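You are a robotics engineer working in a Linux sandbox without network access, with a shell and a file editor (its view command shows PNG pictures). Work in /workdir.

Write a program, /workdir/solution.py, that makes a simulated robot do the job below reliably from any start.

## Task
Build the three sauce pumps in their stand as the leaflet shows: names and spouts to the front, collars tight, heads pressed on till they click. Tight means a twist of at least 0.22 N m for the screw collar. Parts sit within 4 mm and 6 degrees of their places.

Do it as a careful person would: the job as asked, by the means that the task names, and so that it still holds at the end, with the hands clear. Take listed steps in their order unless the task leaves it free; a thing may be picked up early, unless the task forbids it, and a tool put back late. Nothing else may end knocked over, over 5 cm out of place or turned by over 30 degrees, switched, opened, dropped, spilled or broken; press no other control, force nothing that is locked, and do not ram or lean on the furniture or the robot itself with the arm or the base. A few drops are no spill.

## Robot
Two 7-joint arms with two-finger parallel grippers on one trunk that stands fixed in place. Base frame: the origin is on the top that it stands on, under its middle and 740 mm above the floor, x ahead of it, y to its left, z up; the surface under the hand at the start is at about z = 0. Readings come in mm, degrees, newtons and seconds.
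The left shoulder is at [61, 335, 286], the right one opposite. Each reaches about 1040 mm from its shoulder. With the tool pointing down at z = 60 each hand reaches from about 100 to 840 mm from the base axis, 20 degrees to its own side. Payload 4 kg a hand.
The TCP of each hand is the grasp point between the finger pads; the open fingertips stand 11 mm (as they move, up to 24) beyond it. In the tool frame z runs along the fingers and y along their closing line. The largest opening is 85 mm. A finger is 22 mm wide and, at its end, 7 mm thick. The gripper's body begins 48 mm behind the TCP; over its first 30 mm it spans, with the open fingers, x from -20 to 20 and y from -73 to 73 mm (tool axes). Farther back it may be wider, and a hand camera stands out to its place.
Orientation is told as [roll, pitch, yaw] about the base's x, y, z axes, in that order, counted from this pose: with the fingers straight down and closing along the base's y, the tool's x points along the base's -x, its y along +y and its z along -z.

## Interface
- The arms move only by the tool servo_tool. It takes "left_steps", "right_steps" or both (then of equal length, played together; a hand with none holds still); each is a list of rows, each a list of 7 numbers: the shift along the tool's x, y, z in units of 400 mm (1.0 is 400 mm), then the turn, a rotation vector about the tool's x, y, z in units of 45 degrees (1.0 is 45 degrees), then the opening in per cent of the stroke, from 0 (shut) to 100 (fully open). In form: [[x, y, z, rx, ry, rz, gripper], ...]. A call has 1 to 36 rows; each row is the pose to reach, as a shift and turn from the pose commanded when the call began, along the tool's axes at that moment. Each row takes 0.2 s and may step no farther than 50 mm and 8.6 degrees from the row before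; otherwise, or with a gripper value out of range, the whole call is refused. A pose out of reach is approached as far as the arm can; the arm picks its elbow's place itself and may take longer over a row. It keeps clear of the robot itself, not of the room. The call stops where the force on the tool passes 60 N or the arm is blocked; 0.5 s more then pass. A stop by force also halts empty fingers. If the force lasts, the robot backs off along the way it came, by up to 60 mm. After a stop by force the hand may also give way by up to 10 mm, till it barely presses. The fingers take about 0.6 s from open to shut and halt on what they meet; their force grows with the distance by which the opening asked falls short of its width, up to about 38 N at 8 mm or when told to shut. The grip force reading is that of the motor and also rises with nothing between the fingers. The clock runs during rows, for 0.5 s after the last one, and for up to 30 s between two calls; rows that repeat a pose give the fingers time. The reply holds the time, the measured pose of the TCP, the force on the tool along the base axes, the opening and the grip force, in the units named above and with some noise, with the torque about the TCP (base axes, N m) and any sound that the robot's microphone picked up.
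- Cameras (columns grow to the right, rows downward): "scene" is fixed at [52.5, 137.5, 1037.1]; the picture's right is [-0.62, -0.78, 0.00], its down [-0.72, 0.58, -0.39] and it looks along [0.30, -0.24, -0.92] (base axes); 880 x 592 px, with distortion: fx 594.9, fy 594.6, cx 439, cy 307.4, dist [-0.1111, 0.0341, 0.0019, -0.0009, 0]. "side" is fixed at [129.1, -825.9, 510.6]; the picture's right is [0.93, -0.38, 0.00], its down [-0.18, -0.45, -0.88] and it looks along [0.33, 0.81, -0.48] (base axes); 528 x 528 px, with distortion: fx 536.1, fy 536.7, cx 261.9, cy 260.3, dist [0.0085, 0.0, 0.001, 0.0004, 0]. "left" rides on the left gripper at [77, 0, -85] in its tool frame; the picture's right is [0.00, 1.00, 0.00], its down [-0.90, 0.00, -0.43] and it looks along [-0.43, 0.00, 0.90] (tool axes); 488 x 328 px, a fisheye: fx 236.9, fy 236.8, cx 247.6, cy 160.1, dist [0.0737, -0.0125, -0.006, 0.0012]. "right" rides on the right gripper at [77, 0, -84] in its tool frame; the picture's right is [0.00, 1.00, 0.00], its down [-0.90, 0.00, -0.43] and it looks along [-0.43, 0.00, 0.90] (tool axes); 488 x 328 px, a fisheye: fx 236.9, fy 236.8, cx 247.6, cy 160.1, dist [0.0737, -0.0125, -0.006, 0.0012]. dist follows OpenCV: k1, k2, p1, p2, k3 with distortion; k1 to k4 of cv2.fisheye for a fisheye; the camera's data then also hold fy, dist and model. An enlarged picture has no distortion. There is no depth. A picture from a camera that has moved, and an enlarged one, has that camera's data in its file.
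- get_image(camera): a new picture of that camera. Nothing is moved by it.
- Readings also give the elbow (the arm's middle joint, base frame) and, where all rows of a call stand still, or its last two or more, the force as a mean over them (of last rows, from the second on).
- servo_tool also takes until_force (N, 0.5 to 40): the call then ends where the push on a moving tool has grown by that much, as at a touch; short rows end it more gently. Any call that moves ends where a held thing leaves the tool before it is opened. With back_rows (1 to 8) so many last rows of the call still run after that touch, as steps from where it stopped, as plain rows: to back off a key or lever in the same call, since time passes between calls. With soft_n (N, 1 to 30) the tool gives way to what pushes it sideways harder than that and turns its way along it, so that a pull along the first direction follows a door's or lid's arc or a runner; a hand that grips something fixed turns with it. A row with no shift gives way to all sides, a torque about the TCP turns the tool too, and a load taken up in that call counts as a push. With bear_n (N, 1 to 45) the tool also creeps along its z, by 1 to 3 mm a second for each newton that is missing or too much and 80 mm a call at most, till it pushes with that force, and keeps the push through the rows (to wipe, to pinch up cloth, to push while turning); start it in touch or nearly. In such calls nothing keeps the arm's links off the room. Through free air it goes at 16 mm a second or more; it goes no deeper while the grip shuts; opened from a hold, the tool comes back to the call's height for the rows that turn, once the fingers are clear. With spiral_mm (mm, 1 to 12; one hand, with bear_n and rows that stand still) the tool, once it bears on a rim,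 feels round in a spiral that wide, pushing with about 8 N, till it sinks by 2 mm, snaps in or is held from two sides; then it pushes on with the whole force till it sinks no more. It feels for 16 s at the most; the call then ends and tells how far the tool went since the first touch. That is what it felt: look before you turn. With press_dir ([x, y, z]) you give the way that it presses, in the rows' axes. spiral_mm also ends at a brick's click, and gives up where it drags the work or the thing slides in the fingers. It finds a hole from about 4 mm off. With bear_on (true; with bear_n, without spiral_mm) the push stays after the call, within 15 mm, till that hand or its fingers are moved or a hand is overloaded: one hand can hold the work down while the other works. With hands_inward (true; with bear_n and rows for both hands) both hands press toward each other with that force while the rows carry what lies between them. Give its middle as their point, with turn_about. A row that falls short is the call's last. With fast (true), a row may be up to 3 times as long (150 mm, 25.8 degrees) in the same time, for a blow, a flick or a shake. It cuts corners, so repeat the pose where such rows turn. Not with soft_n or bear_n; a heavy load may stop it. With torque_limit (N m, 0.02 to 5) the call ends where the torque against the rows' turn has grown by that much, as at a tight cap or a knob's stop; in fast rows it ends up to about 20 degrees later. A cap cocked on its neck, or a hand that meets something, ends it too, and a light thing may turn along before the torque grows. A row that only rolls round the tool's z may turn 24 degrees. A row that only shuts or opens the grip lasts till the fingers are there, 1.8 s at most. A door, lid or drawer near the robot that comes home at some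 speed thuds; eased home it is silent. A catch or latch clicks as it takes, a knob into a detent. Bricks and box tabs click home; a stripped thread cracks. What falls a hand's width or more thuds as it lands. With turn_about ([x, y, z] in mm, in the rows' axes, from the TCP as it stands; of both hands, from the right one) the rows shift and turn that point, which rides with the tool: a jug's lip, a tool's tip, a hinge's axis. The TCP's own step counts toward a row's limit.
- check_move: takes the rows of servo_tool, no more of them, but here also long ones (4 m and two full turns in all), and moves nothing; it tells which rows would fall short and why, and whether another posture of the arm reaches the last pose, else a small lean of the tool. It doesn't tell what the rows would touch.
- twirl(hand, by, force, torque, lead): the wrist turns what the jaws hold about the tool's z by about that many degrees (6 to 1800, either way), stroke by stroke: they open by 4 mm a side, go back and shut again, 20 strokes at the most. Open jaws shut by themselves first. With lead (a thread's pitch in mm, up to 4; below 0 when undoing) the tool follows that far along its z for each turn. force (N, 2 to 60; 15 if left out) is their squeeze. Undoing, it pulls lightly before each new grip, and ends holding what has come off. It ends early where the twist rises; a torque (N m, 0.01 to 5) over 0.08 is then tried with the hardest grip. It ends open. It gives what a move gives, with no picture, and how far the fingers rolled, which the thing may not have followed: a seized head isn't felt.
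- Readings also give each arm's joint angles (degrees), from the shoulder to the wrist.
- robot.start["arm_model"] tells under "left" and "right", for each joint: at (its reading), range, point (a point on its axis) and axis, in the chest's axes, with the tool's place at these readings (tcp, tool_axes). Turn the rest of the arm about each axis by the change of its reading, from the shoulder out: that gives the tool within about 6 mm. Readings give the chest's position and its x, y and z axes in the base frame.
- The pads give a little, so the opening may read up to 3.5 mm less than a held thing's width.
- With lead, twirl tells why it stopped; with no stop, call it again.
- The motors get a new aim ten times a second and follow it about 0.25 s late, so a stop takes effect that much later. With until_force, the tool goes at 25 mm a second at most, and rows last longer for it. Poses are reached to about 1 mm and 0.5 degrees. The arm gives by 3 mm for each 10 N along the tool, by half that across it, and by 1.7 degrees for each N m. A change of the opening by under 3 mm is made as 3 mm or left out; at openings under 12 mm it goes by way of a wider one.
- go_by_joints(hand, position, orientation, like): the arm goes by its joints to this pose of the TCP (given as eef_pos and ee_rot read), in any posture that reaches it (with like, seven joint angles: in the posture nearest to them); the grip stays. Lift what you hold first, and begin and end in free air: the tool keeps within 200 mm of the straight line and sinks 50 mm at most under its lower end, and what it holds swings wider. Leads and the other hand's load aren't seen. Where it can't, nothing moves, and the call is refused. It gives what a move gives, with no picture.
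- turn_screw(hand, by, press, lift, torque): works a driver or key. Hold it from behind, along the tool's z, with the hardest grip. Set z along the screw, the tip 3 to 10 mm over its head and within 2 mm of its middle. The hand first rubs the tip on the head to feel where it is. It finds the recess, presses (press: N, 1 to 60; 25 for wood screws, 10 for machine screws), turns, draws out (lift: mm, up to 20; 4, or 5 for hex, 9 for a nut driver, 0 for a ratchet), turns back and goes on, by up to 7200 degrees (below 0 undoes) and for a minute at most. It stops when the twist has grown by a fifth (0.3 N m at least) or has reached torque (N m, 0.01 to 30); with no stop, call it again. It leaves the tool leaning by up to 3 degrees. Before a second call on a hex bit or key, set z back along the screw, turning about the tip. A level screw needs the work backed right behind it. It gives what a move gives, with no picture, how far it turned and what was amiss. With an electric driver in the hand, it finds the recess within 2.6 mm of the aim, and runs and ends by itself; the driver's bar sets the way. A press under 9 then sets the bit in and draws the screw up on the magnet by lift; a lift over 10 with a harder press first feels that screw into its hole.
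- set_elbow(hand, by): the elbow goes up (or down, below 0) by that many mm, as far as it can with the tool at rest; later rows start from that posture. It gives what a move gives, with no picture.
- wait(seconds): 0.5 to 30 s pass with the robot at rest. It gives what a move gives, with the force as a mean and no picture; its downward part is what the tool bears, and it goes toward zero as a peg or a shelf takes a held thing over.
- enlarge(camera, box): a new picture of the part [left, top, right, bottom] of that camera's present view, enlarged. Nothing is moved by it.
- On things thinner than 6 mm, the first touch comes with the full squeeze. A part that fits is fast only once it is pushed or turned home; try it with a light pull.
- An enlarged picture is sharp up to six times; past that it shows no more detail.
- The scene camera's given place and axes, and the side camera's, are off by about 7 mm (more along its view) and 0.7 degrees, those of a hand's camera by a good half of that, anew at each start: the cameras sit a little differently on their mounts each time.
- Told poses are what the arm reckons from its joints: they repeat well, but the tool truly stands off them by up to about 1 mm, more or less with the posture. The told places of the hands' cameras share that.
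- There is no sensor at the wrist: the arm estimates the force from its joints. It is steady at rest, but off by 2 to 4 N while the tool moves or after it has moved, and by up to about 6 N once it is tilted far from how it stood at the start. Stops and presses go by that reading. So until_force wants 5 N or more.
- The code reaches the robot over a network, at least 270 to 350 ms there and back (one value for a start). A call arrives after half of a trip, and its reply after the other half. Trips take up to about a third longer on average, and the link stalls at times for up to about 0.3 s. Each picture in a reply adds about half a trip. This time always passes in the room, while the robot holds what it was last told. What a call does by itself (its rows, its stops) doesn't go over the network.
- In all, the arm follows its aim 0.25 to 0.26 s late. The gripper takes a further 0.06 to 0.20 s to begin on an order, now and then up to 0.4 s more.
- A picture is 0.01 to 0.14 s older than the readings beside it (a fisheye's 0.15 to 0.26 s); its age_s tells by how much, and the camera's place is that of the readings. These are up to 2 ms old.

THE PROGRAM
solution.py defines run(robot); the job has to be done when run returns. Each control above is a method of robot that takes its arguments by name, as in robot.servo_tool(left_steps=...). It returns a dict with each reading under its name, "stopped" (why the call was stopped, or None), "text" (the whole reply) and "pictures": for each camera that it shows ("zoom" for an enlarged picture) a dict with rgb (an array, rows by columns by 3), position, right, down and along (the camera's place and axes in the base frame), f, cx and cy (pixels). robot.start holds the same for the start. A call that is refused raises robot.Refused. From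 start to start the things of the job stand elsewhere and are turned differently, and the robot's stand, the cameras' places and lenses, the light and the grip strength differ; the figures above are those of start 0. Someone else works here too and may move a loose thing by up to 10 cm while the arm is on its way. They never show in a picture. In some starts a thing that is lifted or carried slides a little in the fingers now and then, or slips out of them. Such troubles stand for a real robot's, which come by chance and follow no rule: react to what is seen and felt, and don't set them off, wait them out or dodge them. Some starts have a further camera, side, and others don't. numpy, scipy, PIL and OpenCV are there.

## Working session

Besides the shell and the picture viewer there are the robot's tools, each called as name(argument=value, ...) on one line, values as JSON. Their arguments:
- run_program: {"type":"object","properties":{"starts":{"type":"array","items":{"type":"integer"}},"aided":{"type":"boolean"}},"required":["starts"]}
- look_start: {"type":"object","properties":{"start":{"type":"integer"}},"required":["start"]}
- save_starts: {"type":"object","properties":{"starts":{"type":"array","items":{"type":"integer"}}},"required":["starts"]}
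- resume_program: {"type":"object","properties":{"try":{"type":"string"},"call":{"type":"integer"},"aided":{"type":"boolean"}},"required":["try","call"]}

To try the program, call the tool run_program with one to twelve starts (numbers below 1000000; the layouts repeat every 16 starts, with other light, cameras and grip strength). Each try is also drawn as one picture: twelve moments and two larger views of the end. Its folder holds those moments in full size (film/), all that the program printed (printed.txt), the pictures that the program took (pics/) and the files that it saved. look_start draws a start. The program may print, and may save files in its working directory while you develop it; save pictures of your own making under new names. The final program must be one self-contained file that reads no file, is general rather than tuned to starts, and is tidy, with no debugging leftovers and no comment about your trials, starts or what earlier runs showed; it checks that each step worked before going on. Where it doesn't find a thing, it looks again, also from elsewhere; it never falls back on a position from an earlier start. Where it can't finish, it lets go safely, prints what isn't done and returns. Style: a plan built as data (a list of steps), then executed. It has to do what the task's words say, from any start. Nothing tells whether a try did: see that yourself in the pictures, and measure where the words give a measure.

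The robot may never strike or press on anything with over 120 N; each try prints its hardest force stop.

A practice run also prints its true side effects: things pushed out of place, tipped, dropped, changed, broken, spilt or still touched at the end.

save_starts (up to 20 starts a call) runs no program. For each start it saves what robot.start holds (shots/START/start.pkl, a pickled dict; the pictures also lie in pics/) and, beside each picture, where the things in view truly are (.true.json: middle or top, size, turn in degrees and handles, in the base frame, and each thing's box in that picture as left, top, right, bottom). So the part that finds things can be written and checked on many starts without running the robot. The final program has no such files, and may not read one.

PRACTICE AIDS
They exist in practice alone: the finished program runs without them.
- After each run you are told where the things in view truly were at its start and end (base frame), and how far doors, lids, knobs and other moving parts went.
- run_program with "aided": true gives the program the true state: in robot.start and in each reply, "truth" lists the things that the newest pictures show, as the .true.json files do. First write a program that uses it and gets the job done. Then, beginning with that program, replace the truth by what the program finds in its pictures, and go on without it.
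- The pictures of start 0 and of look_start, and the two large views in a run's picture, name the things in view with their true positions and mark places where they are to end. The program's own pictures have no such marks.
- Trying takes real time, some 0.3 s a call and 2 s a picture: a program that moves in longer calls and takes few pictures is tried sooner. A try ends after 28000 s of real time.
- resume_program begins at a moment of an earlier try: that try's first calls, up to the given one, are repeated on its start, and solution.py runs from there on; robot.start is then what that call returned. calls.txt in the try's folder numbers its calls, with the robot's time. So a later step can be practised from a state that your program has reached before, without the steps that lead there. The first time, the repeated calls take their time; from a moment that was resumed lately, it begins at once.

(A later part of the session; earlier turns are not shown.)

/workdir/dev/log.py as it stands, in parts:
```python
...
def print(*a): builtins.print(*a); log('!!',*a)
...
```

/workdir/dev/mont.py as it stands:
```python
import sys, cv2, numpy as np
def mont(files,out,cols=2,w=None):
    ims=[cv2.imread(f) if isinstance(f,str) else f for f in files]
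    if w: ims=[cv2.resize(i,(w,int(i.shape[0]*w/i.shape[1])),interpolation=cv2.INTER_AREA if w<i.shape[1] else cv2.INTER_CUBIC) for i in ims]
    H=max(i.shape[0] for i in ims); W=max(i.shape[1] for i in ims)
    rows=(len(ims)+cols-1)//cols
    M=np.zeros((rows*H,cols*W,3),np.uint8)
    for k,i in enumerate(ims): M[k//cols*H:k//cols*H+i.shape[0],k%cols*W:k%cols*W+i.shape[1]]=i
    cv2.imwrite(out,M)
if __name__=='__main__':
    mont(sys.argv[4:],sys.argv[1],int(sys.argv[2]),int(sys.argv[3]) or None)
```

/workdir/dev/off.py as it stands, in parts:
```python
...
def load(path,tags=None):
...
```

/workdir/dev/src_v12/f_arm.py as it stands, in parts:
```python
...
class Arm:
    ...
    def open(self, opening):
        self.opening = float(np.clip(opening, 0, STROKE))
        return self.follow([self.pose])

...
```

run_program(starts=[145,147,148,149,150,151,153,154])

```text
start 145: the program ran to its end; ended at 607 s after 233 calls; force stops 0; side effects: none; picture: runs/039_start145/film.png
truly, at the start (base frame, mm): pump stand middle [414.0, -355.0, 13.0], turned 90.0 degrees; steak crock middle [472.0, -163.0, 39.0], turned -30.0 degrees; pump barrel middle [201.0, -782.0, 45.0], turned 117.0 degrees; pump plunger middle [359.0, -695.0, 30.0], turned -90.0 degrees; chili crock middle [615.0, -105.0, 39.0], turned -2.0 degrees; pump barrel middle [560.0, -684.0, 45.0], turned -79.0 degrees; pump plunger middle [425.0, -695.0, 30.0], turned -90.0 degrees; mustard crock middle [480.0, -37.0, 39.0], turned 7.0 degrees; pump barrel middle [244.0, -626.0, 45.0], turned -131.0 degrees; pump plunger middle [491.0, -694.0, 30.0], turned -90.0 degrees; drip pan middle [145.0, -463.0, 9.0], turned -155.0 degrees; screw collar middle [384.0, -125.0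, 9.0], turned -73.0 degrees; pump head middle [320.0, -555.0, 11.0], turned 164.0 degrees; screw collar middle [304.0, -247.0, 9.0], turned 88.0 degrees; pump head middle [399.0, -574.0, 11.0], turned -108.0 degrees; screw collar middle [228.0, -148.0, 9.0], turned -53.0 degrees
truly, at the end (base frame, mm): pump stand middle [414.0, -355.0, 13.0], turned 90.0 degrees; steak crock middle [388.0, -443.0, 47.0], turned 90.0 degrees; pump barrel middle [201.0, -782.0, 45.0], turned 117.0 degrees; pump plunger middle [359.0, -695.0, 30.0], turned -90.0 degrees; chili crock middle [624.0, -171.0, 28.0], turned -12.0 degrees; pump barrel middle [560.0, -684.0, 45.0], turned -79.0 degrees; pump plunger middle [425.0, -695.0, 30.0], turned -90.0 degrees; mustard crock middle [480.0, -37.0, 39.0], turned 7.0 degrees; pump barrel middle [244.0, -626.0, 45.0], turned -131.0 degrees; pump plunger middle [491.0, -694.0, 30.0], turned -90.0 degrees; drip pan middle [145.0, -463.0, 9.0], turned -155.0 degrees; screw collar middle [384.0, -125.0, 9.0], turned -73.0 degrees; pump head middle [320.0, -555.0, 11.0], turned 164.0 degrees; screw collar middle [304.0, -247.0, 9.0], turned 88.0 degrees; pump head middle [399.0, -574.0, 11.0], turned -108.0 degrees; screw collar middle [228.0, -148.0, 9.0], turned -53.0 degrees
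chili crock: it slipped from the fingers
chili crock: the fingers did not close on it
chili crock: the fingers did not close on it
chili crock: the fingers did not close on it
chili crock: the fingers did not close on it
chili crock: the right arm finds no clear way
chili crock: the right arm finds no clear way
chili crock: the fingers did not close on it
Not done: chili crock, mustard crock, steak barrel, chili barrel, mustard barrel, steak collar, chili collar, mustard collar, steak plunger, chili plunger, mustard plunger, steak head, chili head, mustard head, drip pan

start 147: the program ran to its end; ended at 1420 s after 641 calls; force stops 0; side effects: none; picture: runs/039_start147/film.png
truly, at the start (base frame, mm): pump stand middle [399.0, -124.0, 13.0], turned -90.0 degrees; steak crock middle [192.0, 3.0, 39.0], turned -95.0 degrees; pump barrel middle [252.0, -459.0, 45.0], turned 115.0 degrees; pump plunger middle [390.0, -359.0, 30.0], turned -89.0 degrees; chili crock middle [544.0, 230.0, 39.0], turned -72.0 degrees; pump barrel middle [563.0, -434.0, 45.0], turned -23.0 degrees; pump plunger middle [456.0, -358.0, 30.0], turned -89.0 degrees; mustard crock middle [173.0, 101.0, 39.0], turned -131.0 degrees; pump barrel middle [208.0, -384.0, 45.0], turned 9.0 degrees; pump plunger middle [522.0, -357.0, 30.0], turned -89.0 degrees; drip pan middle [151.0, -205.0, 9.0], turned 20.0 degrees; screw collar middle [434.0, 81.0, 9.0], turned -110.0 degrees; pump head middle [237.0, -304.0, 11.0], turned -106.0 degrees; screw collar middle [274.0, 4.0, 9.0], turned -74.0 degrees; pump head middle [388.0, -291.0, 11.0], turned -91.0 degrees; screw collar middle [422.0, 236.0, 9.0], turned -143.0 degrees
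truly, at the end (base frame, mm): pump stand middle [399.0, -124.0, 13.0], turned -90.0 degrees; steak crock middle [425.0, -36.0, 47.0], turned -89.0 degrees; pump barrel middle [426.0, -212.0, 63.0], turned 135.0 degrees; pump plunger middle [425.0, -35.0, 113.0], turned 45.0 degrees; chili crock middle [425.0, -124.0, 47.0], turned -88.0 degrees; pump barrel middle [426.0, -124.0, 63.0], turned -97.0 degrees; pump plunger middle [426.0, -124.0, 113.0], turned -31.0 degrees; mustard crock middle [426.0, -212.0, 47.0], turned -90.0 degrees; pump barrel middle [425.0, -36.0, 63.0], turned -38.0 degrees; pump plunger middle [426.0, -211.0, 113.0], turned -90.0 degrees; drip pan middle [361.0, -123.0, 15.0], turned 90.0 degrees; screw collar middle [425.0, -124.0, 84.0], turned 136.0 degrees; pump head middle [402.0, -211.0, 141.0], turned -91.0 degrees; screw collar middle [425.0, -36.0, 84.0], turned -144.0 degrees; pump head middle [401.0, -36.0, 141.0], turned -89.0 degrees; screw collar middle [426.0, -212.0, 84.0], turned -168.0 degrees
All three pumps are built.

start 148: the program ran to its end; ended at 1914 s after 819 calls; force stops 0; side effects: none; picture: runs/039_start148/film.png
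truly, at the start (base frame, mm): pump stand middle [380.0, -45.0, 13.0], turned -97.0 degrees; steak crock middle [437.0, 248.0, 39.0], turned 113.0 degrees; pump barrel middle [148.0, -401.0, 45.0], turned 137.0 degrees; pump plunger middle [285.0, -328.0, 30.0], turned -86.0 degrees; chili crock middle [122.0, -71.0, 39.0], turned -173.0 degrees; pump barrel middle [438.0, -429.0, 47.0], turned 10.0 degrees; pump plunger middle [350.0, -323.0, 30.0], turned -86.0 degrees; mustard crock middle [552.0, 278.0, 39.0], turned 170.0 degrees; pump barrel middle [233.0, -387.0, 45.0], turned 71.0 degrees; pump plunger middle [416.0, -318.0, 30.0], turned -86.0 degrees; drip pan middle [222.0, -53.0, 9.0], turned -100.0 degrees; screw collar middle [411.0, 163.0, 9.0], turned -107.0 degrees; pump head middle [186.0, -220.0, 11.0], turned -81.0 degrees; screw collar middle [115.0, 47.0, 9.0], turned -165.0 degrees; pump head middle [295.0, -258.0, 11.0], turned -94.0 degrees; screw collar middle [297.0, 202.0, 9.0], turned -122.0 degrees
truly, at the end (base frame, mm): pump stand middle [380.0, -45.0, 13.0], turned -97.0 degrees; steak crock middle [417.0, 39.0, 47.0], turned -97.0 degrees; pump barrel middle [395.0, -136.0, 63.0], turned -93.0 degrees; pump plunger middle [395.0, -136.0, 113.0], turned -53.0 degrees; chili crock middle [406.0, -48.0, 47.0], turned -97.0 degrees; pump barrel middle [406.0, -48.0, 63.0], turned -41.0 degrees; pump plunger middle [406.0, -48.0, 113.0], turned 37.0 degrees; mustard crock middle [395.0, -136.0, 47.0], turned -97.0 degrees; pump barrel middle [416.0, 38.0, 63.0], turned 66.0 degrees; pump plunger middle [416.0, 38.0, 113.0], turned -105.0 degrees; drip pan middle [339.0, -39.0, 19.0], turned -97.0 degrees; screw collar middle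 [417.0, 39.0, 84.0], turned 146.0 degrees; pump head middle [371.0, -132.0, 141.0], turned -98.0 degrees; screw collar middle [395.0, -136.0, 84.0], turned -109.0 degrees; pump head middle [382.0, -44.0, 141.0], turned -98.0 degrees; screw collar middle [406.0, -48.0, 84.0], turned 146.0 degrees
chili crock: its name can't be made out where it stood
chili barrel: it lies otherwise than it seemed
drip pan: it sits 2 mm aside, 3 mm high and 2 degrees off
drip pan: it lies otherwise than it seemed
drip pan: it sits 0 mm aside, 7 mm high and 0 degrees off
drip pan: it sits 3 mm aside, 5 mm high and 0 degrees off
drip pan: it sits 5 mm aside, 6 mm high and 10 degrees off
drip pan: no hand can take it as it lies
drip pan: no hand can take it as it lies
drip pan: no hand can take it as it lies
Not done: drip pan

start 149: the program ran to its end; ended at 1441 s after 641 calls; force stops 0; side effects: none; picture: runs/039_start149/film.png
truly, at the start (base frame, mm): pump stand middle [448.0, 25.0, 13.0], turned -87.0 degrees; steak crock middle [235.0, 305.0, 39.0], turned 170.0 degrees; pump barrel middle [642.0, -322.0, 45.0], turned 108.0 degrees; pump plunger middle [336.0, -158.0, 30.0], turned -91.0 degrees; chili crock middle [492.0, 307.0, 39.0], turned 67.0 degrees; pump barrel middle [308.0, 26.0, 45.0], turned 59.0 degrees; pump plunger middle [402.0, -159.0, 30.0], turned -91.0 degrees; mustard crock middle [665.0, 267.0, 39.0], turned -140.0 degrees; pump barrel middle [528.0, -286.0, 45.0], turned -122.0 degrees; pump plunger middle [468.0, -160.0, 30.0], turned -91.0 degrees; drip pan middle [150.0, -4.0, 9.0], turned 88.0 degrees; screw collar middle [400.0, 338.0, 9.0], turned -69.0 degrees; pump head middle [219.0, -229.0, 11.0], turned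 -47.0 degrees; screw collar middle [260.0, 176.0, 9.0], turned -65.0 degrees; pump head middle [316.0, -88.0, 11.0], turned -62.0 degrees; screw collar middle [429.0, 227.0, 9.0], turned -91.0 degrees
truly, at the end (base frame, mm): pump stand middle [448.0, 26.0, 13.0], turned -87.0 degrees; steak crock middle [469.0, 114.0, 47.0], turned -88.0 degrees; pump barrel middle [477.0, -61.0, 63.0], turned 2.0 degrees; pump plunger middle [477.0, -61.0, 113.0], turned -28.0 degrees; chili crock middle [474.0, 26.0, 47.0], turned -86.0 degrees; pump barrel middle [469.0, 114.0, 63.0], turned 165.0 degrees; pump plunger middle [473.0, 27.0, 113.0], turned -57.0 degrees; mustard crock middle [477.0, -61.0, 47.0], turned -87.0 degrees; pump barrel middle [473.0, 27.0, 63.0], turned -58.0 degrees; pump plunger middle [469.0, 114.0, 113.0], turned -28.0 degrees; drip pan middle [409.0, 24.0, 15.0], turned -87.0 degrees; screw collar middle [477.0, -61.0, 84.0], turned -151.0 degrees; pump head middle [453.0, -62.0, 141.0], turned -86.0 degrees; screw collar middle [474.0, 26.0, 84.0], turned 167.0 degrees; pump head middle [446.0, 113.0, 141.0], turned -87.0 degrees; screw collar middle [469.0, 114.0, 84.0], turned -58.0 degrees
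steak crock: it is not where it was
mustard crock: its name can't be made out where it stood
All three pumps are built.

start 150: the program ran to its end; ended at 1397 s after 617 calls; force stops 0; side effects: none; picture: runs/039_start150/film.png
truly, at the start (base frame, mm): pump stand middle [448.0, 30.0, 13.0], turned -92.0 degrees; steak crock middle [491.0, 289.0, 39.0], turned -29.0 degrees; pump barrel middle [287.0, -300.0, 45.0], turned -29.0 degrees; pump plunger middle [390.0, -270.0, 30.0], turned -92.0 degrees; chili crock middle [151.0, 79.0, 39.0], turned 88.0 degrees; pump barrel middle [669.0, -284.0, 45.0], turned -138.0 degrees; pump plunger middle [456.0, -273.0, 30.0], turned -92.0 degrees; mustard crock middle [194.0, 314.0, 39.0], turned 122.0 degrees; pump barrel middle [169.0, -363.0, 45.0], turned -33.0 degrees; pump plunger middle [522.0, -275.0, 30.0], turned -92.0 degrees; drip pan middle [268.0, 26.0, 9.0], turned -69.0 degrees; screw collar middle [378.0, 300.0, 9.0], turned -83.0 degrees; pump head middle [244.0, -169.0, 11.0], turned -100.0 degrees; screw collar middle [404.0, 214.0, 9.0], turned -78.0 degrees; pump head middle [380.0, -151.0, 11.0], turned -99.0 degrees; screw collar middle [293.0, 234.0, 9.0], turned -92.0 degrees
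truly, at the end (base frame, mm): pump stand middle [448.0, 30.0, 13.0], turned -92.0 degrees; steak crock middle [476.0, 117.0, 47.0], turned -90.0 degrees; pump barrel middle [477.0, 117.0, 63.0], turned -27.0 degrees; pump plunger middle [475.0, 30.0, 113.0], turned -107.0 degrees; chili crock middle [474.0, 30.0, 47.0], turned -92.0 degrees; pump barrel middle [474.0, 30.0, 63.0], turned -66.0 degrees; pump plunger middle [476.0, 118.0, 113.0], turned 43.0 degrees; mustard crock middle [472.0, -59.0, 47.0], turned -92.0 degrees; pump barrel middle [472.0, -58.0, 63.0], turned -5.0 degrees; pump plunger middle [473.0, -58.0, 113.0], turned -122.0 degrees; drip pan middle [408.0, 32.0, 15.0], turned -92.0 degrees; screw collar middle [472.0, -59.0, 84.0], turned -141.0 degrees; pump head middle [449.0, -57.0, 141.0], turned -92.0 degrees; screw collar middle [476.0, 117.0, 84.0], turned -119.0 degrees; pump head middle [452.0, 118.0, 141.0], turned -92.0 degrees; screw collar middle [474.0, 30.0, 84.0], turned 150.0 degrees
All three pumps are built.

start 151: the program ran to its end; ended at 1328 s after 603 calls; force stops 0; side effects: none; picture: runs/039_start151/film.png
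truly, at the start (base frame, mm): pump stand middle [376.0, -459.0, 13.0], turned -89.0 degrees; steak crock middle [466.0, -113.0, 39.0], turned 70.0 degrees; pump barrel middle [137.0, -446.0, 45.0], turned 2.0 degrees; pump plunger middle [289.0, -733.0, 30.0], turned -92.0 degrees; chili crock middle [333.0, -274.0, 39.0], turned -79.0 degrees; pump barrel middle [198.0, -773.0, 45.0], turned 55.0 degrees; pump plunger middle [355.0, -735.0, 30.0], turned -92.0 degrees; mustard crock middle [427.0, -250.0, 39.0], turned -54.0 degrees; pump barrel middle [519.0, -807.0, 45.0], turned -27.0 degrees; pump plunger middle [421.0, -737.0, 30.0], turned -92.0 degrees; drip pan middle [231.0, -481.0, 9.0], turned -87.0 degrees; screw collar middle [332.0, -139.0, 9.0], turned -102.0 degrees; pump head middle [221.0, -660.0, 11.0], turned -107.0 degrees; screw collar middle [226.0, -243.0, 9.0], turned -96.0 degrees; pump head middle [328.0, -639.0, 11.0], turned -73.0 degrees; screw collar middle [141.0, -228.0, 9.0], turned -66.0 degrees
truly, at the end (base frame, mm): pump stand middle [376.0, -459.0, 13.0], turned -89.0 degrees; steak crock middle [399.0, -370.0, 47.0], turned -88.0 degrees; pump barrel middle [399.0, -369.0, 63.0], turned 93.0 degrees; pump plunger middle [405.0, -545.0, 113.0], turned -29.0 degrees; chili crock middle [402.0, -458.0, 47.0], turned -88.0 degrees; pump barrel middle [402.0, -458.0, 63.0], turned 3.0 degrees; pump plunger middle [399.0, -369.0, 113.0], turned -13.0 degrees; mustard crock middle [405.0, -545.0, 47.0], turned -88.0 degrees; pump barrel middle [405.0, -545.0, 63.0], turned -115.0 degrees; pump plunger middle [401.0, -457.0, 113.0], turned -14.0 degrees; drip pan middle [336.0, -460.0, 15.0], turned -88.0 degrees; screw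 collar middle [402.0, -458.0, 84.0], turned 115.0 degrees; pump head middle [381.0, -546.0, 141.0], turned -89.0 degrees; screw collar middle [399.0, -370.0, 84.0], turned 47.0 degrees; pump head middle [375.0, -370.0, 141.0], turned -87.0 degrees; screw collar middle [405.0, -545.0, 84.0], turned -1.0 degrees
All three pumps are built.

start 153: the program ran to its end; ended at 1380 s after 622 calls; force stops 0; side effects: none; picture: runs/039_start153/film.png
truly, at the start (base frame, mm): pump stand middle [456.0, -471.0, 13.0], turned -90.0 degrees; steak crock middle [567.0, -68.0, 39.0], turned -115.0 degrees; pump barrel middle [127.0, -656.0, 45.0], turned -28.0 degrees; pump plunger middle [322.0, -701.0, 30.0], turned -92.0 degrees; chili crock middle [450.0, -243.0, 39.0], turned -86.0 degrees; pump barrel middle [600.0, -758.0, 45.0], turned 24.0 degrees; pump plunger middle [388.0, -704.0, 30.0], turned -92.0 degrees; mustard crock middle [563.0, -179.0, 39.0], turned -156.0 degrees; pump barrel middle [519.0, -749.0, 45.0], turned -159.0 degrees; pump plunger middle [454.0, -706.0, 30.0], turned -92.0 degrees; drip pan middle [216.0, -473.0, 9.0], turned 32.0 degrees; screw collar middle [384.0, -106.0, 9.0], turned -117.0 degrees; pump head middle [237.0, -651.0, 11.0], turned -115.0 degrees; screw collar middle [334.0, -277.0, 9.0], turned 108.0 degrees; pump head middle [373.0, -640.0, 11.0], turned -94.0 degrees; screw collar middle [191.0, -242.0, 9.0], turned -102.0 degrees
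truly, at the end (base frame, mm): pump stand middle [455.0, -471.0, 13.0], turned -91.0 degrees; steak crock middle [482.0, -384.0, 47.0], turned -91.0 degrees; pump barrel middle [480.0, -559.0, 63.0], turned -81.0 degrees; pump plunger middle [480.0, -560.0, 113.0], turned -91.0 degrees; chili crock middle [481.0, -471.0, 47.0], turned -90.0 degrees; pump barrel middle [481.0, -471.0, 63.0], turned -84.0 degrees; pump plunger middle [481.0, -471.0, 114.0], turned -16.0 degrees; mustard crock middle [480.0, -559.0, 47.0], turned -90.0 degrees; pump barrel middle [483.0, -384.0, 63.0], turned 140.0 degrees; pump plunger middle [483.0, -384.0, 113.0], turned 1.0 degrees; drip pan middle [416.0, -470.0, 15.0], turned -91.0 degrees; screw collar middle [480.0, -559.0, 84.0], turned 84.0 degrees; pump head middle [456.0, -560.0, 141.0], turned -90.0 degrees; screw collar middle [482.0, -384.0, 84.0], turned -98.0 degrees; pump head middle [457.0, -471.0, 141.0], turned -91.0 degrees; screw collar middle [481.0, -471.0, 84.0], turned 2.0 degrees
All three pumps are built.

start 154: the program ran to its end; ended at 1403 s after 624 calls; force stops 0; side effects: none; picture: runs/039_start154/film.png
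truly, at the start (base frame, mm): pump stand middle [395.0, -400.0, 13.0], turned -94.0 degrees; steak crock middle [484.0, -87.0, 39.0], turned -54.0 degrees; pump barrel middle [245.0, -490.0, 45.0], turned -66.0 degrees; pump plunger middle [340.0, -689.0, 30.0], turned -86.0 degrees; chili crock middle [387.0, -200.0, 39.0], turned -69.0 degrees; pump barrel middle [346.0, -805.0, 45.0], turned 72.0 degrees; pump plunger middle [405.0, -684.0, 30.0], turned -86.0 degrees; mustard crock middle [355.0, -30.0, 39.0], turned -166.0 degrees; pump barrel middle [606.0, -728.0, 45.0], turned -90.0 degrees; pump plunger middle [471.0, -679.0, 30.0], turned -86.0 degrees; drip pan middle [172.0, -403.0, 9.0], turned 93.0 degrees; screw collar middle [387.0, -119.0, 9.0], turned -72.0 degrees; pump head middle [245.0, -585.0, 11.0], turned 27.0 degrees; screw collar middle [255.0, -233.0, 9.0], turned 27.0 degrees; pump head middle [328.0, -593.0, 11.0], turned -73.0 degrees; screw collar middle [156.0, -136.0, 9.0], turned -56.0 degrees
truly, at the end (base frame, mm): pump stand middle [395.0, -400.0, 13.0], turned -94.0 degrees; steak crock middle [427.0, -315.0, 47.0], turned -94.0 degrees; pump barrel middle [427.0, -314.0, 63.0], turned -25.0 degrees; pump plunger middle [414.0, -490.0, 113.0], turned -19.0 degrees; chili crock middle [421.0, -402.0, 47.0], turned -93.0 degrees; pump barrel middle [415.0, -490.0, 63.0], turned -18.0 degrees; pump plunger middle [427.0, -314.0, 113.0], turned -4.0 degrees; mustard crock middle [415.0, -489.0, 47.0], turned -93.0 degrees; pump barrel middle [422.0, -402.0, 63.0], turned 56.0 degrees; pump plunger middle [421.0, -402.0, 113.0], turned -4.0 degrees; drip pan middle [355.0, -395.0, 15.0], turned 86.0 degrees; screw collar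 middle [421.0, -402.0, 84.0], turned -118.0 degrees; pump head middle [390.0, -488.0, 141.0], turned -95.0 degrees; screw collar middle [427.0, -315.0, 84.0], turned -92.0 degrees; pump head middle [403.0, -313.0, 141.0], turned -94.0 degrees; screw collar middle [415.0, -489.0, 84.0], turned -175.0 degrees
chili head: it is not where it was
All three pumps are built.
```

View /workdir/runs/039_start145/film.png

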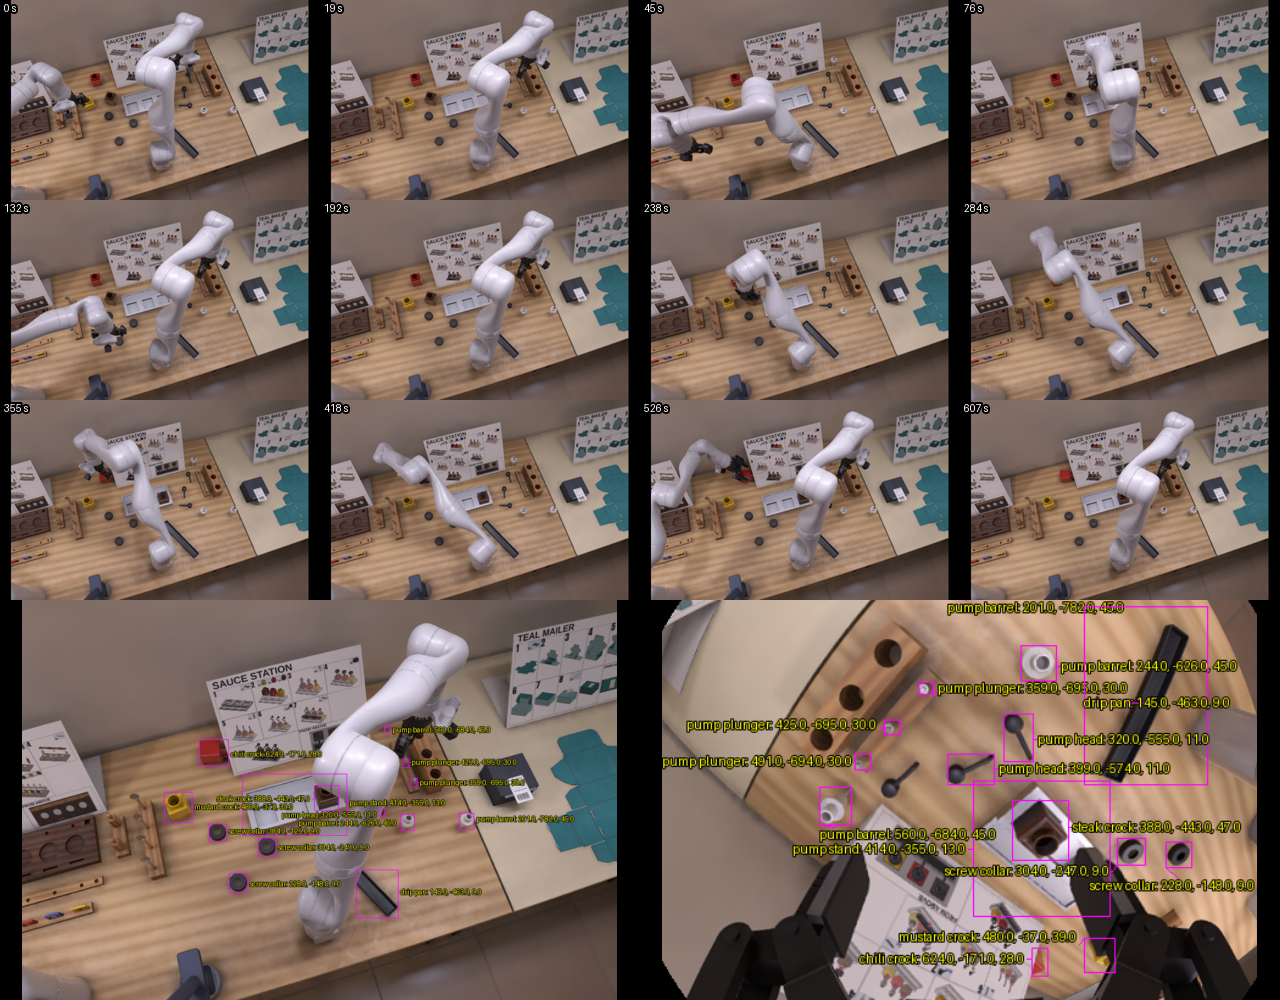

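```bash
cd /workdir/runs/039_start145; cat calls.txt | awk '$1>88{printf "%s:%s:%s ",$1,$2,substr($4,1,3)}'; echo; ls pics | grep png | sort -n | awk -F_ '{printf "%s ",$1}'; cd ../039_start148; echo; echo; cat calls.txt | awk '$1>610{printf "%s:%s:%s ",$1,$2,substr($4,1,3)}'; echo; ls pics | grep png | sort -n | awk -F_ '$1>640{printf "%s ",$1}'
```

```text
89:225.7:ser 90:226.1:enl 91:228.0:ser 92:228.3:enl 93:231.5:ser 94:232.5:ser 95:233.6:ser 96:235.9:ser 97:237.8:ser 98:243.2:ser 99:243.6:enl 100:245.8:ser 101:246.2:enl 102:250.3:ser 103:251.3:ser 104:252.4:ser 105:255.6:ser 106:256.9:ser 107:258.7:ser 108:259.1:enl 109:260.9:ser 110:261.3:enl 111:266.8:ser 112:267.8:ser 113:268.2:enl 114:272.4:ser 115:272.8:enl 116:278.2:ser 117:278.6:enl 118:284.1:ser 119:284.4:enl 120:290.2:ser 121:290.5:enl 122:292.6:ser 123:293.0:enl 124:295.8:ser 125:296.9:ser 126:299.4:ser 127:301.3:ser 128:303.7:ser 129:308.3:ser 130:308.6:enl 131:309.2:enl 132:312.8:ser 133:313.2:enl 134:313.8:enl 135:319.1:ser 136:321.1:set 137:321.5:enl 138:322.0:enl 139:354.6:ser 140:355.0:enl 141:360.4:ser 142:361.9:ser 143:362.3:enl 144:372.4:ser 145:372.8:enl 146:375.4:ser 147:375.8:enl 148:378.4:ser 149:379.6:ser 150:380.7:ser 151:381.7:ser 152:382.8:ser 153:384.9:ser 154:386.8:ser 155:388.5:ser 156:389.8:ser 157:395.8:ser 158:397.1:ser 159:398.9:set 160:399.3:enl 161:401.8:ser 162:402.2:enl 163:410.2:ser 164:410.6:enl 165:413.7:ser 166:414.1:enl 167:416.6:ser 168:417.7:ser 169:419.5:ser 170:421.8:ser 171:423.8:ser 172:425.6:ser 173:427.0:ser 174:433.1:ser 175:434.3:ser 176:434.7:enl 177:437.2:ser 178:437.5:enl 179:446.4:ser 180:448.5:set 181:455.5:ser 182:455.9:enl 183:458.5:ser 184:458.9:enl 185:461.7:ser 186:462.8:ser 187:464.0:ser 188:466.3:ser 189:468.3:ser 190:469.9:ser 191:471.4:ser 192:479.3:ser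 193:485.2:ser 194:485.6:enl 195:488.0:ser 196:488.4:enl 197:498.1:ser 198:499.3:ser 199:506.9:ser 200:507.2:enl 201:510.5:ser 202:510.9:enl 203:513.7:ser 204:514.8:ser 205:516.0:ser 206:517.1:ser 207:518.1:ser 208:520.2:ser 209:522.2:ser 210:524.1:ser 211:525.5:ser 212:533.5:ser 213:539.4:ser 214:539.8:enl 215:543.2:ser 216:543.6:enl 217:560.6:ser 218:568.4:ser 219:568.9:enl 220:572.1:ser 221:572.5:enl 222:575.5:ser 223:576.6:ser 224:579.1:ser 225:581.1:ser 226:582.4:ser 227:583.8:ser 228:591.6:ser 229:596.9:ser 230:597.3:enl 231:600.0:ser 232:600.4:enl 233:607.2:ser 
000 000 000 000 006 007 010 011 013 014 021 022 024 025 028 029 031 032 036 037 041 042 045 046 048 049 052 053 055 056 059 060 064 065 071 072 074 075 078 079 081 082 085 086 089 090 097 099 103 106 109 111 119 121 129 131 135 137 139 142 144 146 154 155 157 158 162 163 166 169 171 174 188 190 192 194 205 207 212 214 225 227 232 234 247 249 253 255 265 267 

611:1393.5:enl 612:1396.4:ser 613:1397.6:ser 614:1399.5:ser 615:1401.3:ser 616:1402.6:ser 617:1405.5:ser 618:1405.9:enl 619:1407.9:ser 620:1408.3:enl 621:1411.1:ser 622:1412.2:ser 623:1413.3:ser 624:1414.3:ser 625:1415.4:ser 626:1417.5:ser 627:1419.0:ser 628:1425.1:ser 629:1425.5:enl 630:1428.5:ser 631:1428.8:enl 632:1431.5:ser 633:1432.6:ser 634:1433.7:ser 635:1434.8:ser 636:1436.8:ser 637:1437.9:ser 638:1438.9:ser 639:1440.0:ser 640:1441.2:ser 641:1442.5:ser 642:1443.5:ser 643:1444.6:ser 644:1445.7:ser 645:1447.2:ser 646:1464.7:ser 647:1465.8:ser 648:1467.0:ser 649:1468.1:ser 650:1469.3:ser 651:1470.4:ser 652:1471.5:ser 653:1472.6:ser 654:1473.7:ser 655:1474.8:ser 656:1476.3:ser 657:1478.0:ser 658:1479.7:ser 659:1480.8:ser 660:1481.1:enl 661:1483.0:ser 662:1483.4:enl 663:1488.4:ser 664:1488.8:enl 665:1490.7:ser 666:1491.1:enl 667:1494.0:ser 668:1495.2:ser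 669:1497.6:ser 670:1499.1:ser 671:1502.8:ser 672:1503.2:enl 673:1506.4:ser 674:1506.9:enl 675:1509.7:ser 676:1510.7:ser 677:1513.2:ser 678:1513.5:enl 679:1518.3:ser 680:1519.7:ser 681:1523.7:ser 682:1524.0:enl 683:1528.0:ser 684:1528.3:enl 685:1545.4:ser 686:1546.9:ser 687:1547.3:enl 688:1549.6:ser 689:1550.0:enl 690:1558.4:ser 691:1564.3:ser 692:1567.0:ser 693:1567.4:enl 694:1569.6:ser 695:1570.1:enl 696:1573.1:ser 697:1574.1:ser 698:1575.2:ser 699:1576.3:ser 700:1577.5:ser 701:1579.6:ser 702:1580.9:ser 703:1582.1:ser 704:1583.1:ser 705:1586.0:ser 706:1586.4:enl 707:1589.7:ser 708:1590.1:enl 709:1592.8:ser 710:1593.8:ser 711:1595.1:ser 712:1596.1:ser 713:1597.4:ser 714:1598.8:ser 715:1599.2:enl 716:1603.9:ser 717:1605.2:ser 718:1609.3:ser 719:1611.1:set 720:1611.5:enl 721:1615.5:ser 722:1615.9:enl 723:1623.2:ser 724:1626.3:ser 725:1627.9:set 726:1634.3:ser 727:1635.8:set 728:1636.3:enl 729:1639.5:ser 730:1639.9:enl 731:1643.1:ser 732:1644.1:ser 733:1645.3:ser 734:1646.4:ser 735:1647.5:ser 736:1649.7:ser 737:1651.3:ser 738:1652.4:ser 739:1653.6:ser 740:1657.3:ser 741:1657.8:enl 742:1661.6:ser 743:1662.0:enl 744:1664.8:ser 745:1666.0:ser 746:1667.9:ser 747:1668.3:enl 748:1686.5:ser 749:1688.7:ser 750:1694.4:ser 751:1698.1:ser 752:1699.2:ser 753:1700.9:set 754:1701.3:enl 755:1706.8:ser 756:1711.1:ser 757:1712.9:set 758:1713.2:enl 759:1721.0:ser 760:1726.9:ser 761:1727.2:enl 762:1730.3:ser 763:1730.7:enl 764:1733.7:ser 765:1734.9:ser 766:1737.3:ser 767:1738.6:ser 768:1739.7:ser 769:1740.7:ser 770:1743.8:ser 771:1744.3:enl 772:1747.7:ser 773:1748.0:enl 774:1750.7:ser 775:1751.8:ser 776:1753.0:ser 777:1754.1:ser 778:1755.2:ser 779:1757.6:ser 780:1758.9:ser 781:1764.7:ser 782:1768.4:ser 783:1770.5:set 784:1770.8:enl 785:1776.5:ser 786:1780.0:ser 787:1781.8:set 788:1782.3:enl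 789:1787.0:ser 790:1787.4:enl 791:1788.0:enl 792:1791.5:ser 793:1791.8:enl 794:1792.4:enl 795:1797.4:ser 796:1797.8:enl 797:1798.4:enl 798:1830.8:ser 799:1831.2:enl 800:1836.6:ser 801:1838.1:ser 802:1838.6:enl 803:1846.7:ser 804:1848.3:set 805:1848.7:enl 806:1849.3:enl 807:1852.9:ser 808:1853.3:enl 809:1853.9:enl 810:1858.9:ser 811:1859.5:enl 812:1860.1:enl 813:1892.5:ser 814:1892.9:enl 815:1898.5:ser 816:1900.1:ser 817:1900.4:enl 818:1911.6:ser 819:1913.8:set 
647 649 652 654 663 670 672 681 683 713 715 717 719 725 727 731 736 738 741 743 747 749 760 762 769 775 777 783 785 796 798 802 810 814 817 819 827 829 840 845 847 848 850 851 853 854 856 859 862 863 865 866 868 869 872 875 
```

```bash
cd /workdir/runs/039_start145; L="144 146 166 169 171 174 188 190 192 194 212 214 232 234 253 255"; python ../../dev/mont.py /workdir/dev/o.png 4 330 $(for n in $L; do printf "pics/%s_zoom.png " $n; done);  for n in $L; do python -c "
import json;d=json.load(open('pics/${n}_zoom.json'));print($n,[round(x) for x in d['position']],[round(x,2) for x in d['right']],[round(x,2) for x in d['along']],round(d['f']))"; done
```

```text
144 [632, -106, 199] [-0.03, -1.0, -0.0] [-0.43, 0.02, -0.9] 785
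146 [691, -107, 184] [-0.03, -1.0, -0.0] [-0.43, 0.02, -0.91] 827
166 [530, -93, 214] [0.7, 0.71, 0.0] [0.3, -0.3, -0.9] 835
169 [648, -243, 262] [-0.54, -0.84, 0.01] [-0.36, 0.23, -0.9] 865
171 [632, -89, 304] [0.98, -0.2, 0.04] [-0.15, -0.84, -0.52] 1069
174 [635, -67, 104] [0.98, -0.18, 0.04] [-0.14, -0.84, -0.52] 525
188 [471, -157, 234] [-1.0, 0.09, -0.0] [0.04, 0.43, -0.9] 978
190 [550, -136, 234] [-0.82, -0.57, 0.0] [-0.25, 0.36, -0.9] 922
192 [632, -90, 304] [0.98, -0.2, 0.04] [-0.15, -0.84, -0.52] 1080
194 [638, -68, 104] [0.98, -0.19, 0.04] [-0.15, -0.84, -0.51] 521
212 [638, -78, 296] [0.98, -0.21, 0.03] [-0.16, -0.84, -0.52] 1089
214 [640, -68, 102] [0.98, -0.21, 0.04] [-0.16, -0.84, -0.52] 537
232 [642, -61, 271] [0.98, -0.2, -0.0] [-0.18, -0.84, -0.51] 1052
234 [641, -67, 100] [0.98, -0.2, -0.0] [-0.17, -0.85, -0.5] 522
253 [646, -59, 270] [0.98, -0.21, 0.0] [-0.18, -0.84, -0.51] 1051
255 [643, -70, 101] [0.98, -0.2, -0.0] [-0.18, -0.84, -0.51] 528
```

View /workdir/dev/o.png

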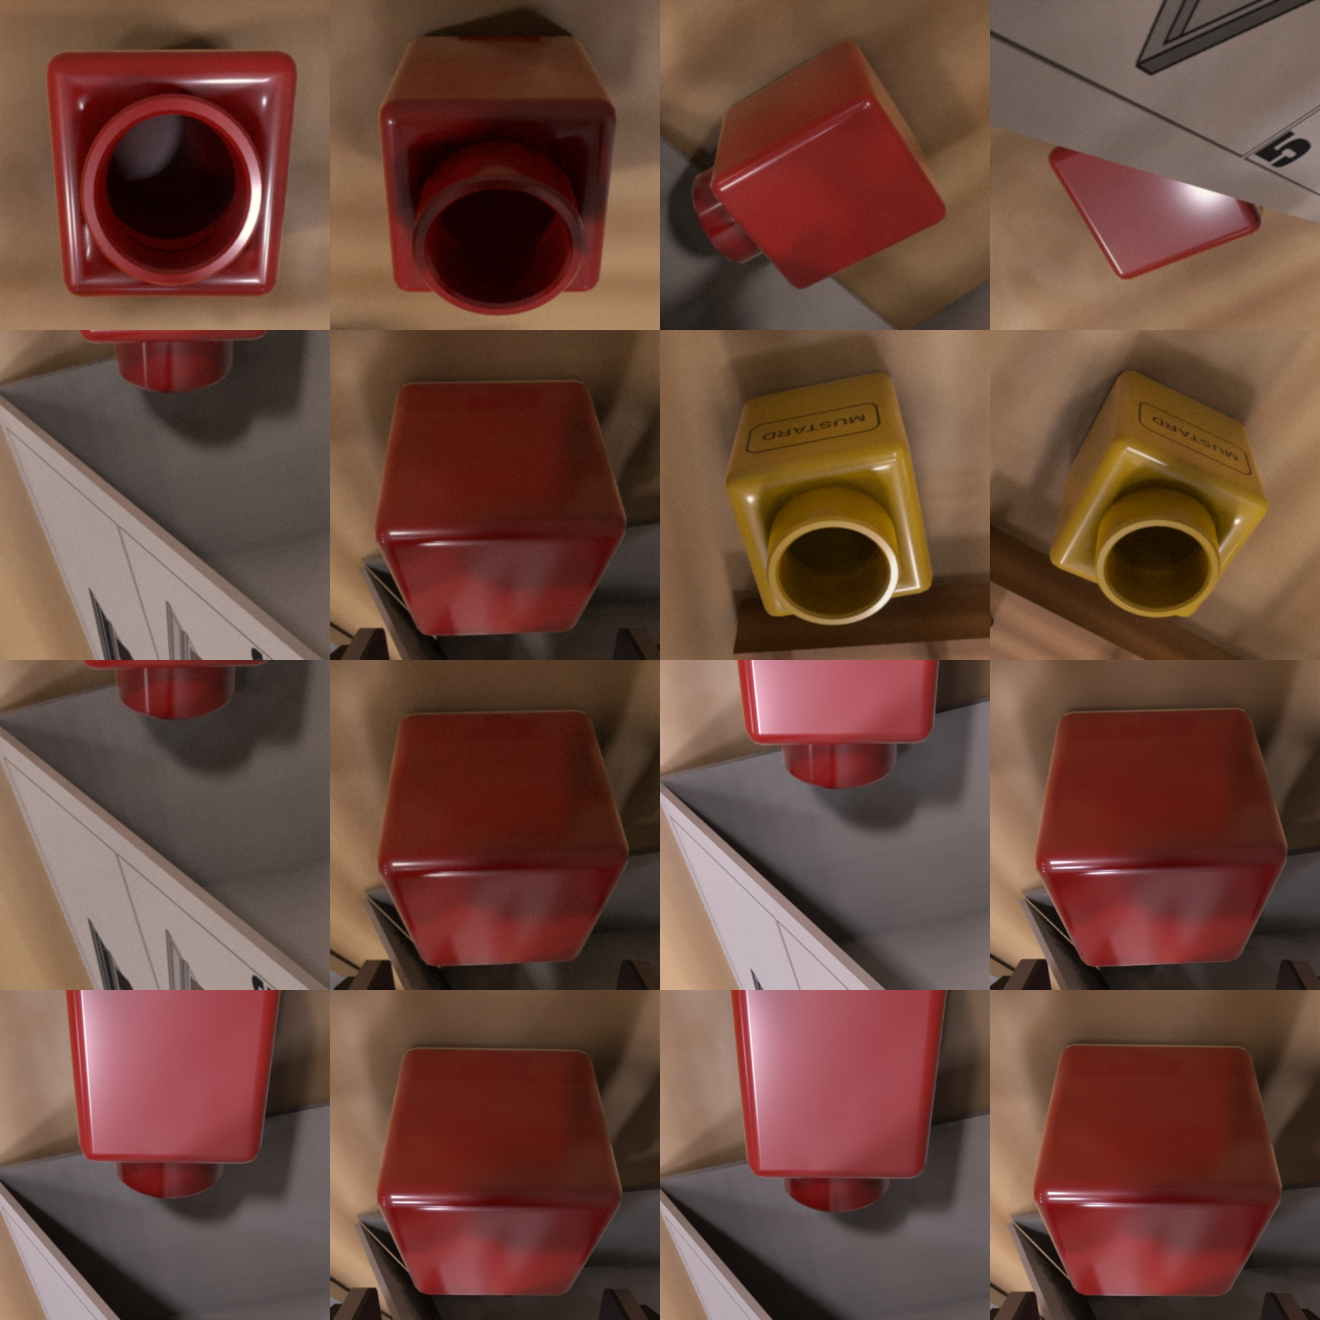

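```bash
cd /workdir; cat > solution.py <<'EOF'
def run(robot):
    s = robot.start
    print({k: v for k, v in s.items() if k.startswith(("right_", "stopped"))})
    robot.get_image(camera="right")
    robot.enlarge(camera="right", box=[80, 0, 408, 328])
    try:
        robot.get_image(camera="side")
    except robot.Refused:
        pass
EOF
```

```text
(no output)
```

resume_program(try="039_start145", call=154)

```text
start 145: the program ran to its end; ended at 389 s after 3 calls; force stops 0; side effects: pump crock1 is still touched; picture: runs/040_start145/film.png
truly, at the start (base frame, mm): pump stand middle [414.0, -355.0, 13.0], turned 90.0 degrees; steak crock middle [472.0, -163.0, 39.0], turned -30.0 degrees; pump barrel middle [201.0, -782.0, 45.0], turned 117.0 degrees; pump plunger middle [359.0, -695.0, 30.0], turned -90.0 degrees; chili crock middle [615.0, -105.0, 39.0], turned -2.0 degrees; pump barrel middle [560.0, -684.0, 45.0], turned -79.0 degrees; pump plunger middle [425.0, -695.0, 30.0], turned -90.0 degrees; mustard crock middle [480.0, -37.0, 39.0], turned 7.0 degrees; pump barrel middle [244.0, -626.0, 45.0], turned -131.0 degrees; pump plunger middle [491.0, -694.0, 30.0], turned -90.0 degrees; drip pan middle [145.0, -463.0, 9.0], turned -155.0 degrees; screw collar middle [384.0, -125.0, 9.0], turned -73.0 degrees; pump head middle [320.0, -555.0, 11.0], turned 164.0 degrees; screw collar middle [304.0, -247.0, 9.0], turned 88.0 degrees; pump head middle [399.0, -574.0, 11.0], turned -108.0 degrees; screw collar middle [228.0, -148.0, 9.0], turned -53.0 degrees
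truly, at the end (base frame, mm): pump stand middle [414.0, -355.0, 13.0], turned 90.0 degrees; steak crock middle [388.0, -443.0, 47.0], turned 90.0 degrees; pump barrel middle [201.0, -782.0, 45.0], turned 117.0 degrees; pump plunger middle [359.0, -695.0, 30.0], turned -90.0 degrees; chili crock middle [619.0, -168.0, 28.0], turned -12.0 degrees; pump barrel middle [560.0, -684.0, 45.0], turned -79.0 degrees; pump plunger middle [425.0, -695.0, 30.0], turned -90.0 degrees; mustard crock middle [480.0, -37.0, 39.0], turned 7.0 degrees; pump barrel middle [244.0, -626.0, 45.0], turned -131.0 degrees; pump plunger middle [491.0, -694.0, 30.0], turned -90.0 degrees; drip pan middle [145.0, -463.0, 9.0], turned -155.0 degrees; screw collar middle [384.0, -125.0, 9.0], turned -73.0 degrees; pump head middle [320.0, -555.0, 11.0], turned 164.0 degrees; screw collar middle [304.0, -247.0, 9.0], turned 88.0 degrees; pump head middle [399.0, -574.0, 11.0], turned -108.0 degrees; screw collar middle [228.0, -148.0, 9.0], turned -53.0 degrees
{'stopped': None, 'right_eef_pos': [617.2, -174.4, 34.0], 'right_ee_rot': [2.7, -32.9, -103.4], 'right_contact_force': [-0.9, 0.8, 5.6], 'right_mean force': [-1.44, 1.18, 4.01], 'right_ft_torque': [0.2, 0.03, 0.17], 'right_width': 62.4, 'right_grip_force': 37.6, 'right_joint angles': [32.0, 67.7, 8.4, 51.2, 18.6, 82.0, 44.0], 'right_elbow': [393.8, -128.0, 443.9]}
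```

```bash
cd /workdir; cp dev/solution_v12.py solution.py; ls runs/040_start145/pics | tail -8; cd runs/039_start148; L="672 681 683 713 715 717 719 725 727 731 736 738 741 743 747 749 760 762 769 775"; python ../../dev/mont.py /workdir/dev/o.png 5 300 $(for n in $L; do printf "pics/%s_zoom.png " $n; done);  for n in $L; do python -c "
import json;d=json.load(open('pics/${n}_zoom.json'));print($n,[round(x) for x in d['position']],[round(x,2) for x in d['right']],[round(x,2) for x in d['along']],round(d['f']))"; done; cd ../040_start145; python ../../dev/mont.py /workdir/dev/o2.png 2 600 $(ls -t pics/*.png | head -2)
```

```text
183_right.json
183_right.png
184_zoom.json
184_zoom.png
185_side.json
185_side.png
672 [494, 135, 154] [-1.0, -0.01, 0.0] [-0.0, 0.43, -0.9] 1043
681 [407, -147, 270] [-0.61, -0.79, -0.0] [-0.34, 0.26, -0.9] 1269
683 [455, -185, 273] [-0.61, -0.79, -0.0] [-0.34, 0.26, -0.9] 766
713 [454, -185, 273] [-0.61, -0.8, -0.01] [-0.34, 0.27, -0.9] 995
715 [408, -147, 294] [-0.6, -0.8, 0.0] [-0.35, 0.26, -0.9] 855
717 [188, -133, 177] [-0.98, 0.17, 0.0] [0.07, 0.42, -0.9] 301
719 [178, -190, 161] [-0.98, 0.17, 0.0] [0.07, 0.43, -0.9] 295
725 [291, -94, 274] [-0.99, 0.12, 0.01] [0.05, 0.43, -0.9] 341
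727 [282, -155, 156] [-0.99, 0.13, 0.01] [0.05, 0.43, -0.9] 239
731 [307, -158, 129] [-0.99, 0.13, -0.0] [0.06, 0.43, -0.9] 239
736 [194, -22, 200] [0.13, 0.99, 0.0] [0.43, -0.05, -0.9] 313
738 [338, -56, 299] [-0.99, 0.12, 0.01] [0.05, 0.43, -0.9] 505
741 [321, -65, 271] [0.99, -0.13, -0.03] [-0.08, -0.39, -0.92] 542
743 [328, 0, 172] [0.99, -0.13, -0.02] [-0.07, -0.4, -0.91] 306
747 [321, -60, 273] [0.99, -0.13, -0.02] [-0.08, -0.4, -0.91] 555
749 [330, -1, 179] [0.99, -0.13, -0.03] [-0.08, -0.39, -0.92] 323
760 [294, -61, 276] [0.99, -0.12, -0.0] [-0.06, -0.43, -0.9] 492
762 [300, -2, 159] [0.99, -0.12, -0.0] [-0.05, -0.42, -0.9] 250
769 [327, -4, 136] [0.99, -0.13, -0.0] [-0.06, -0.43, -0.9] 250
775 [195, -20, 201] [0.13, 0.99, 0.01] [0.43, -0.05, -0.9] 324
```

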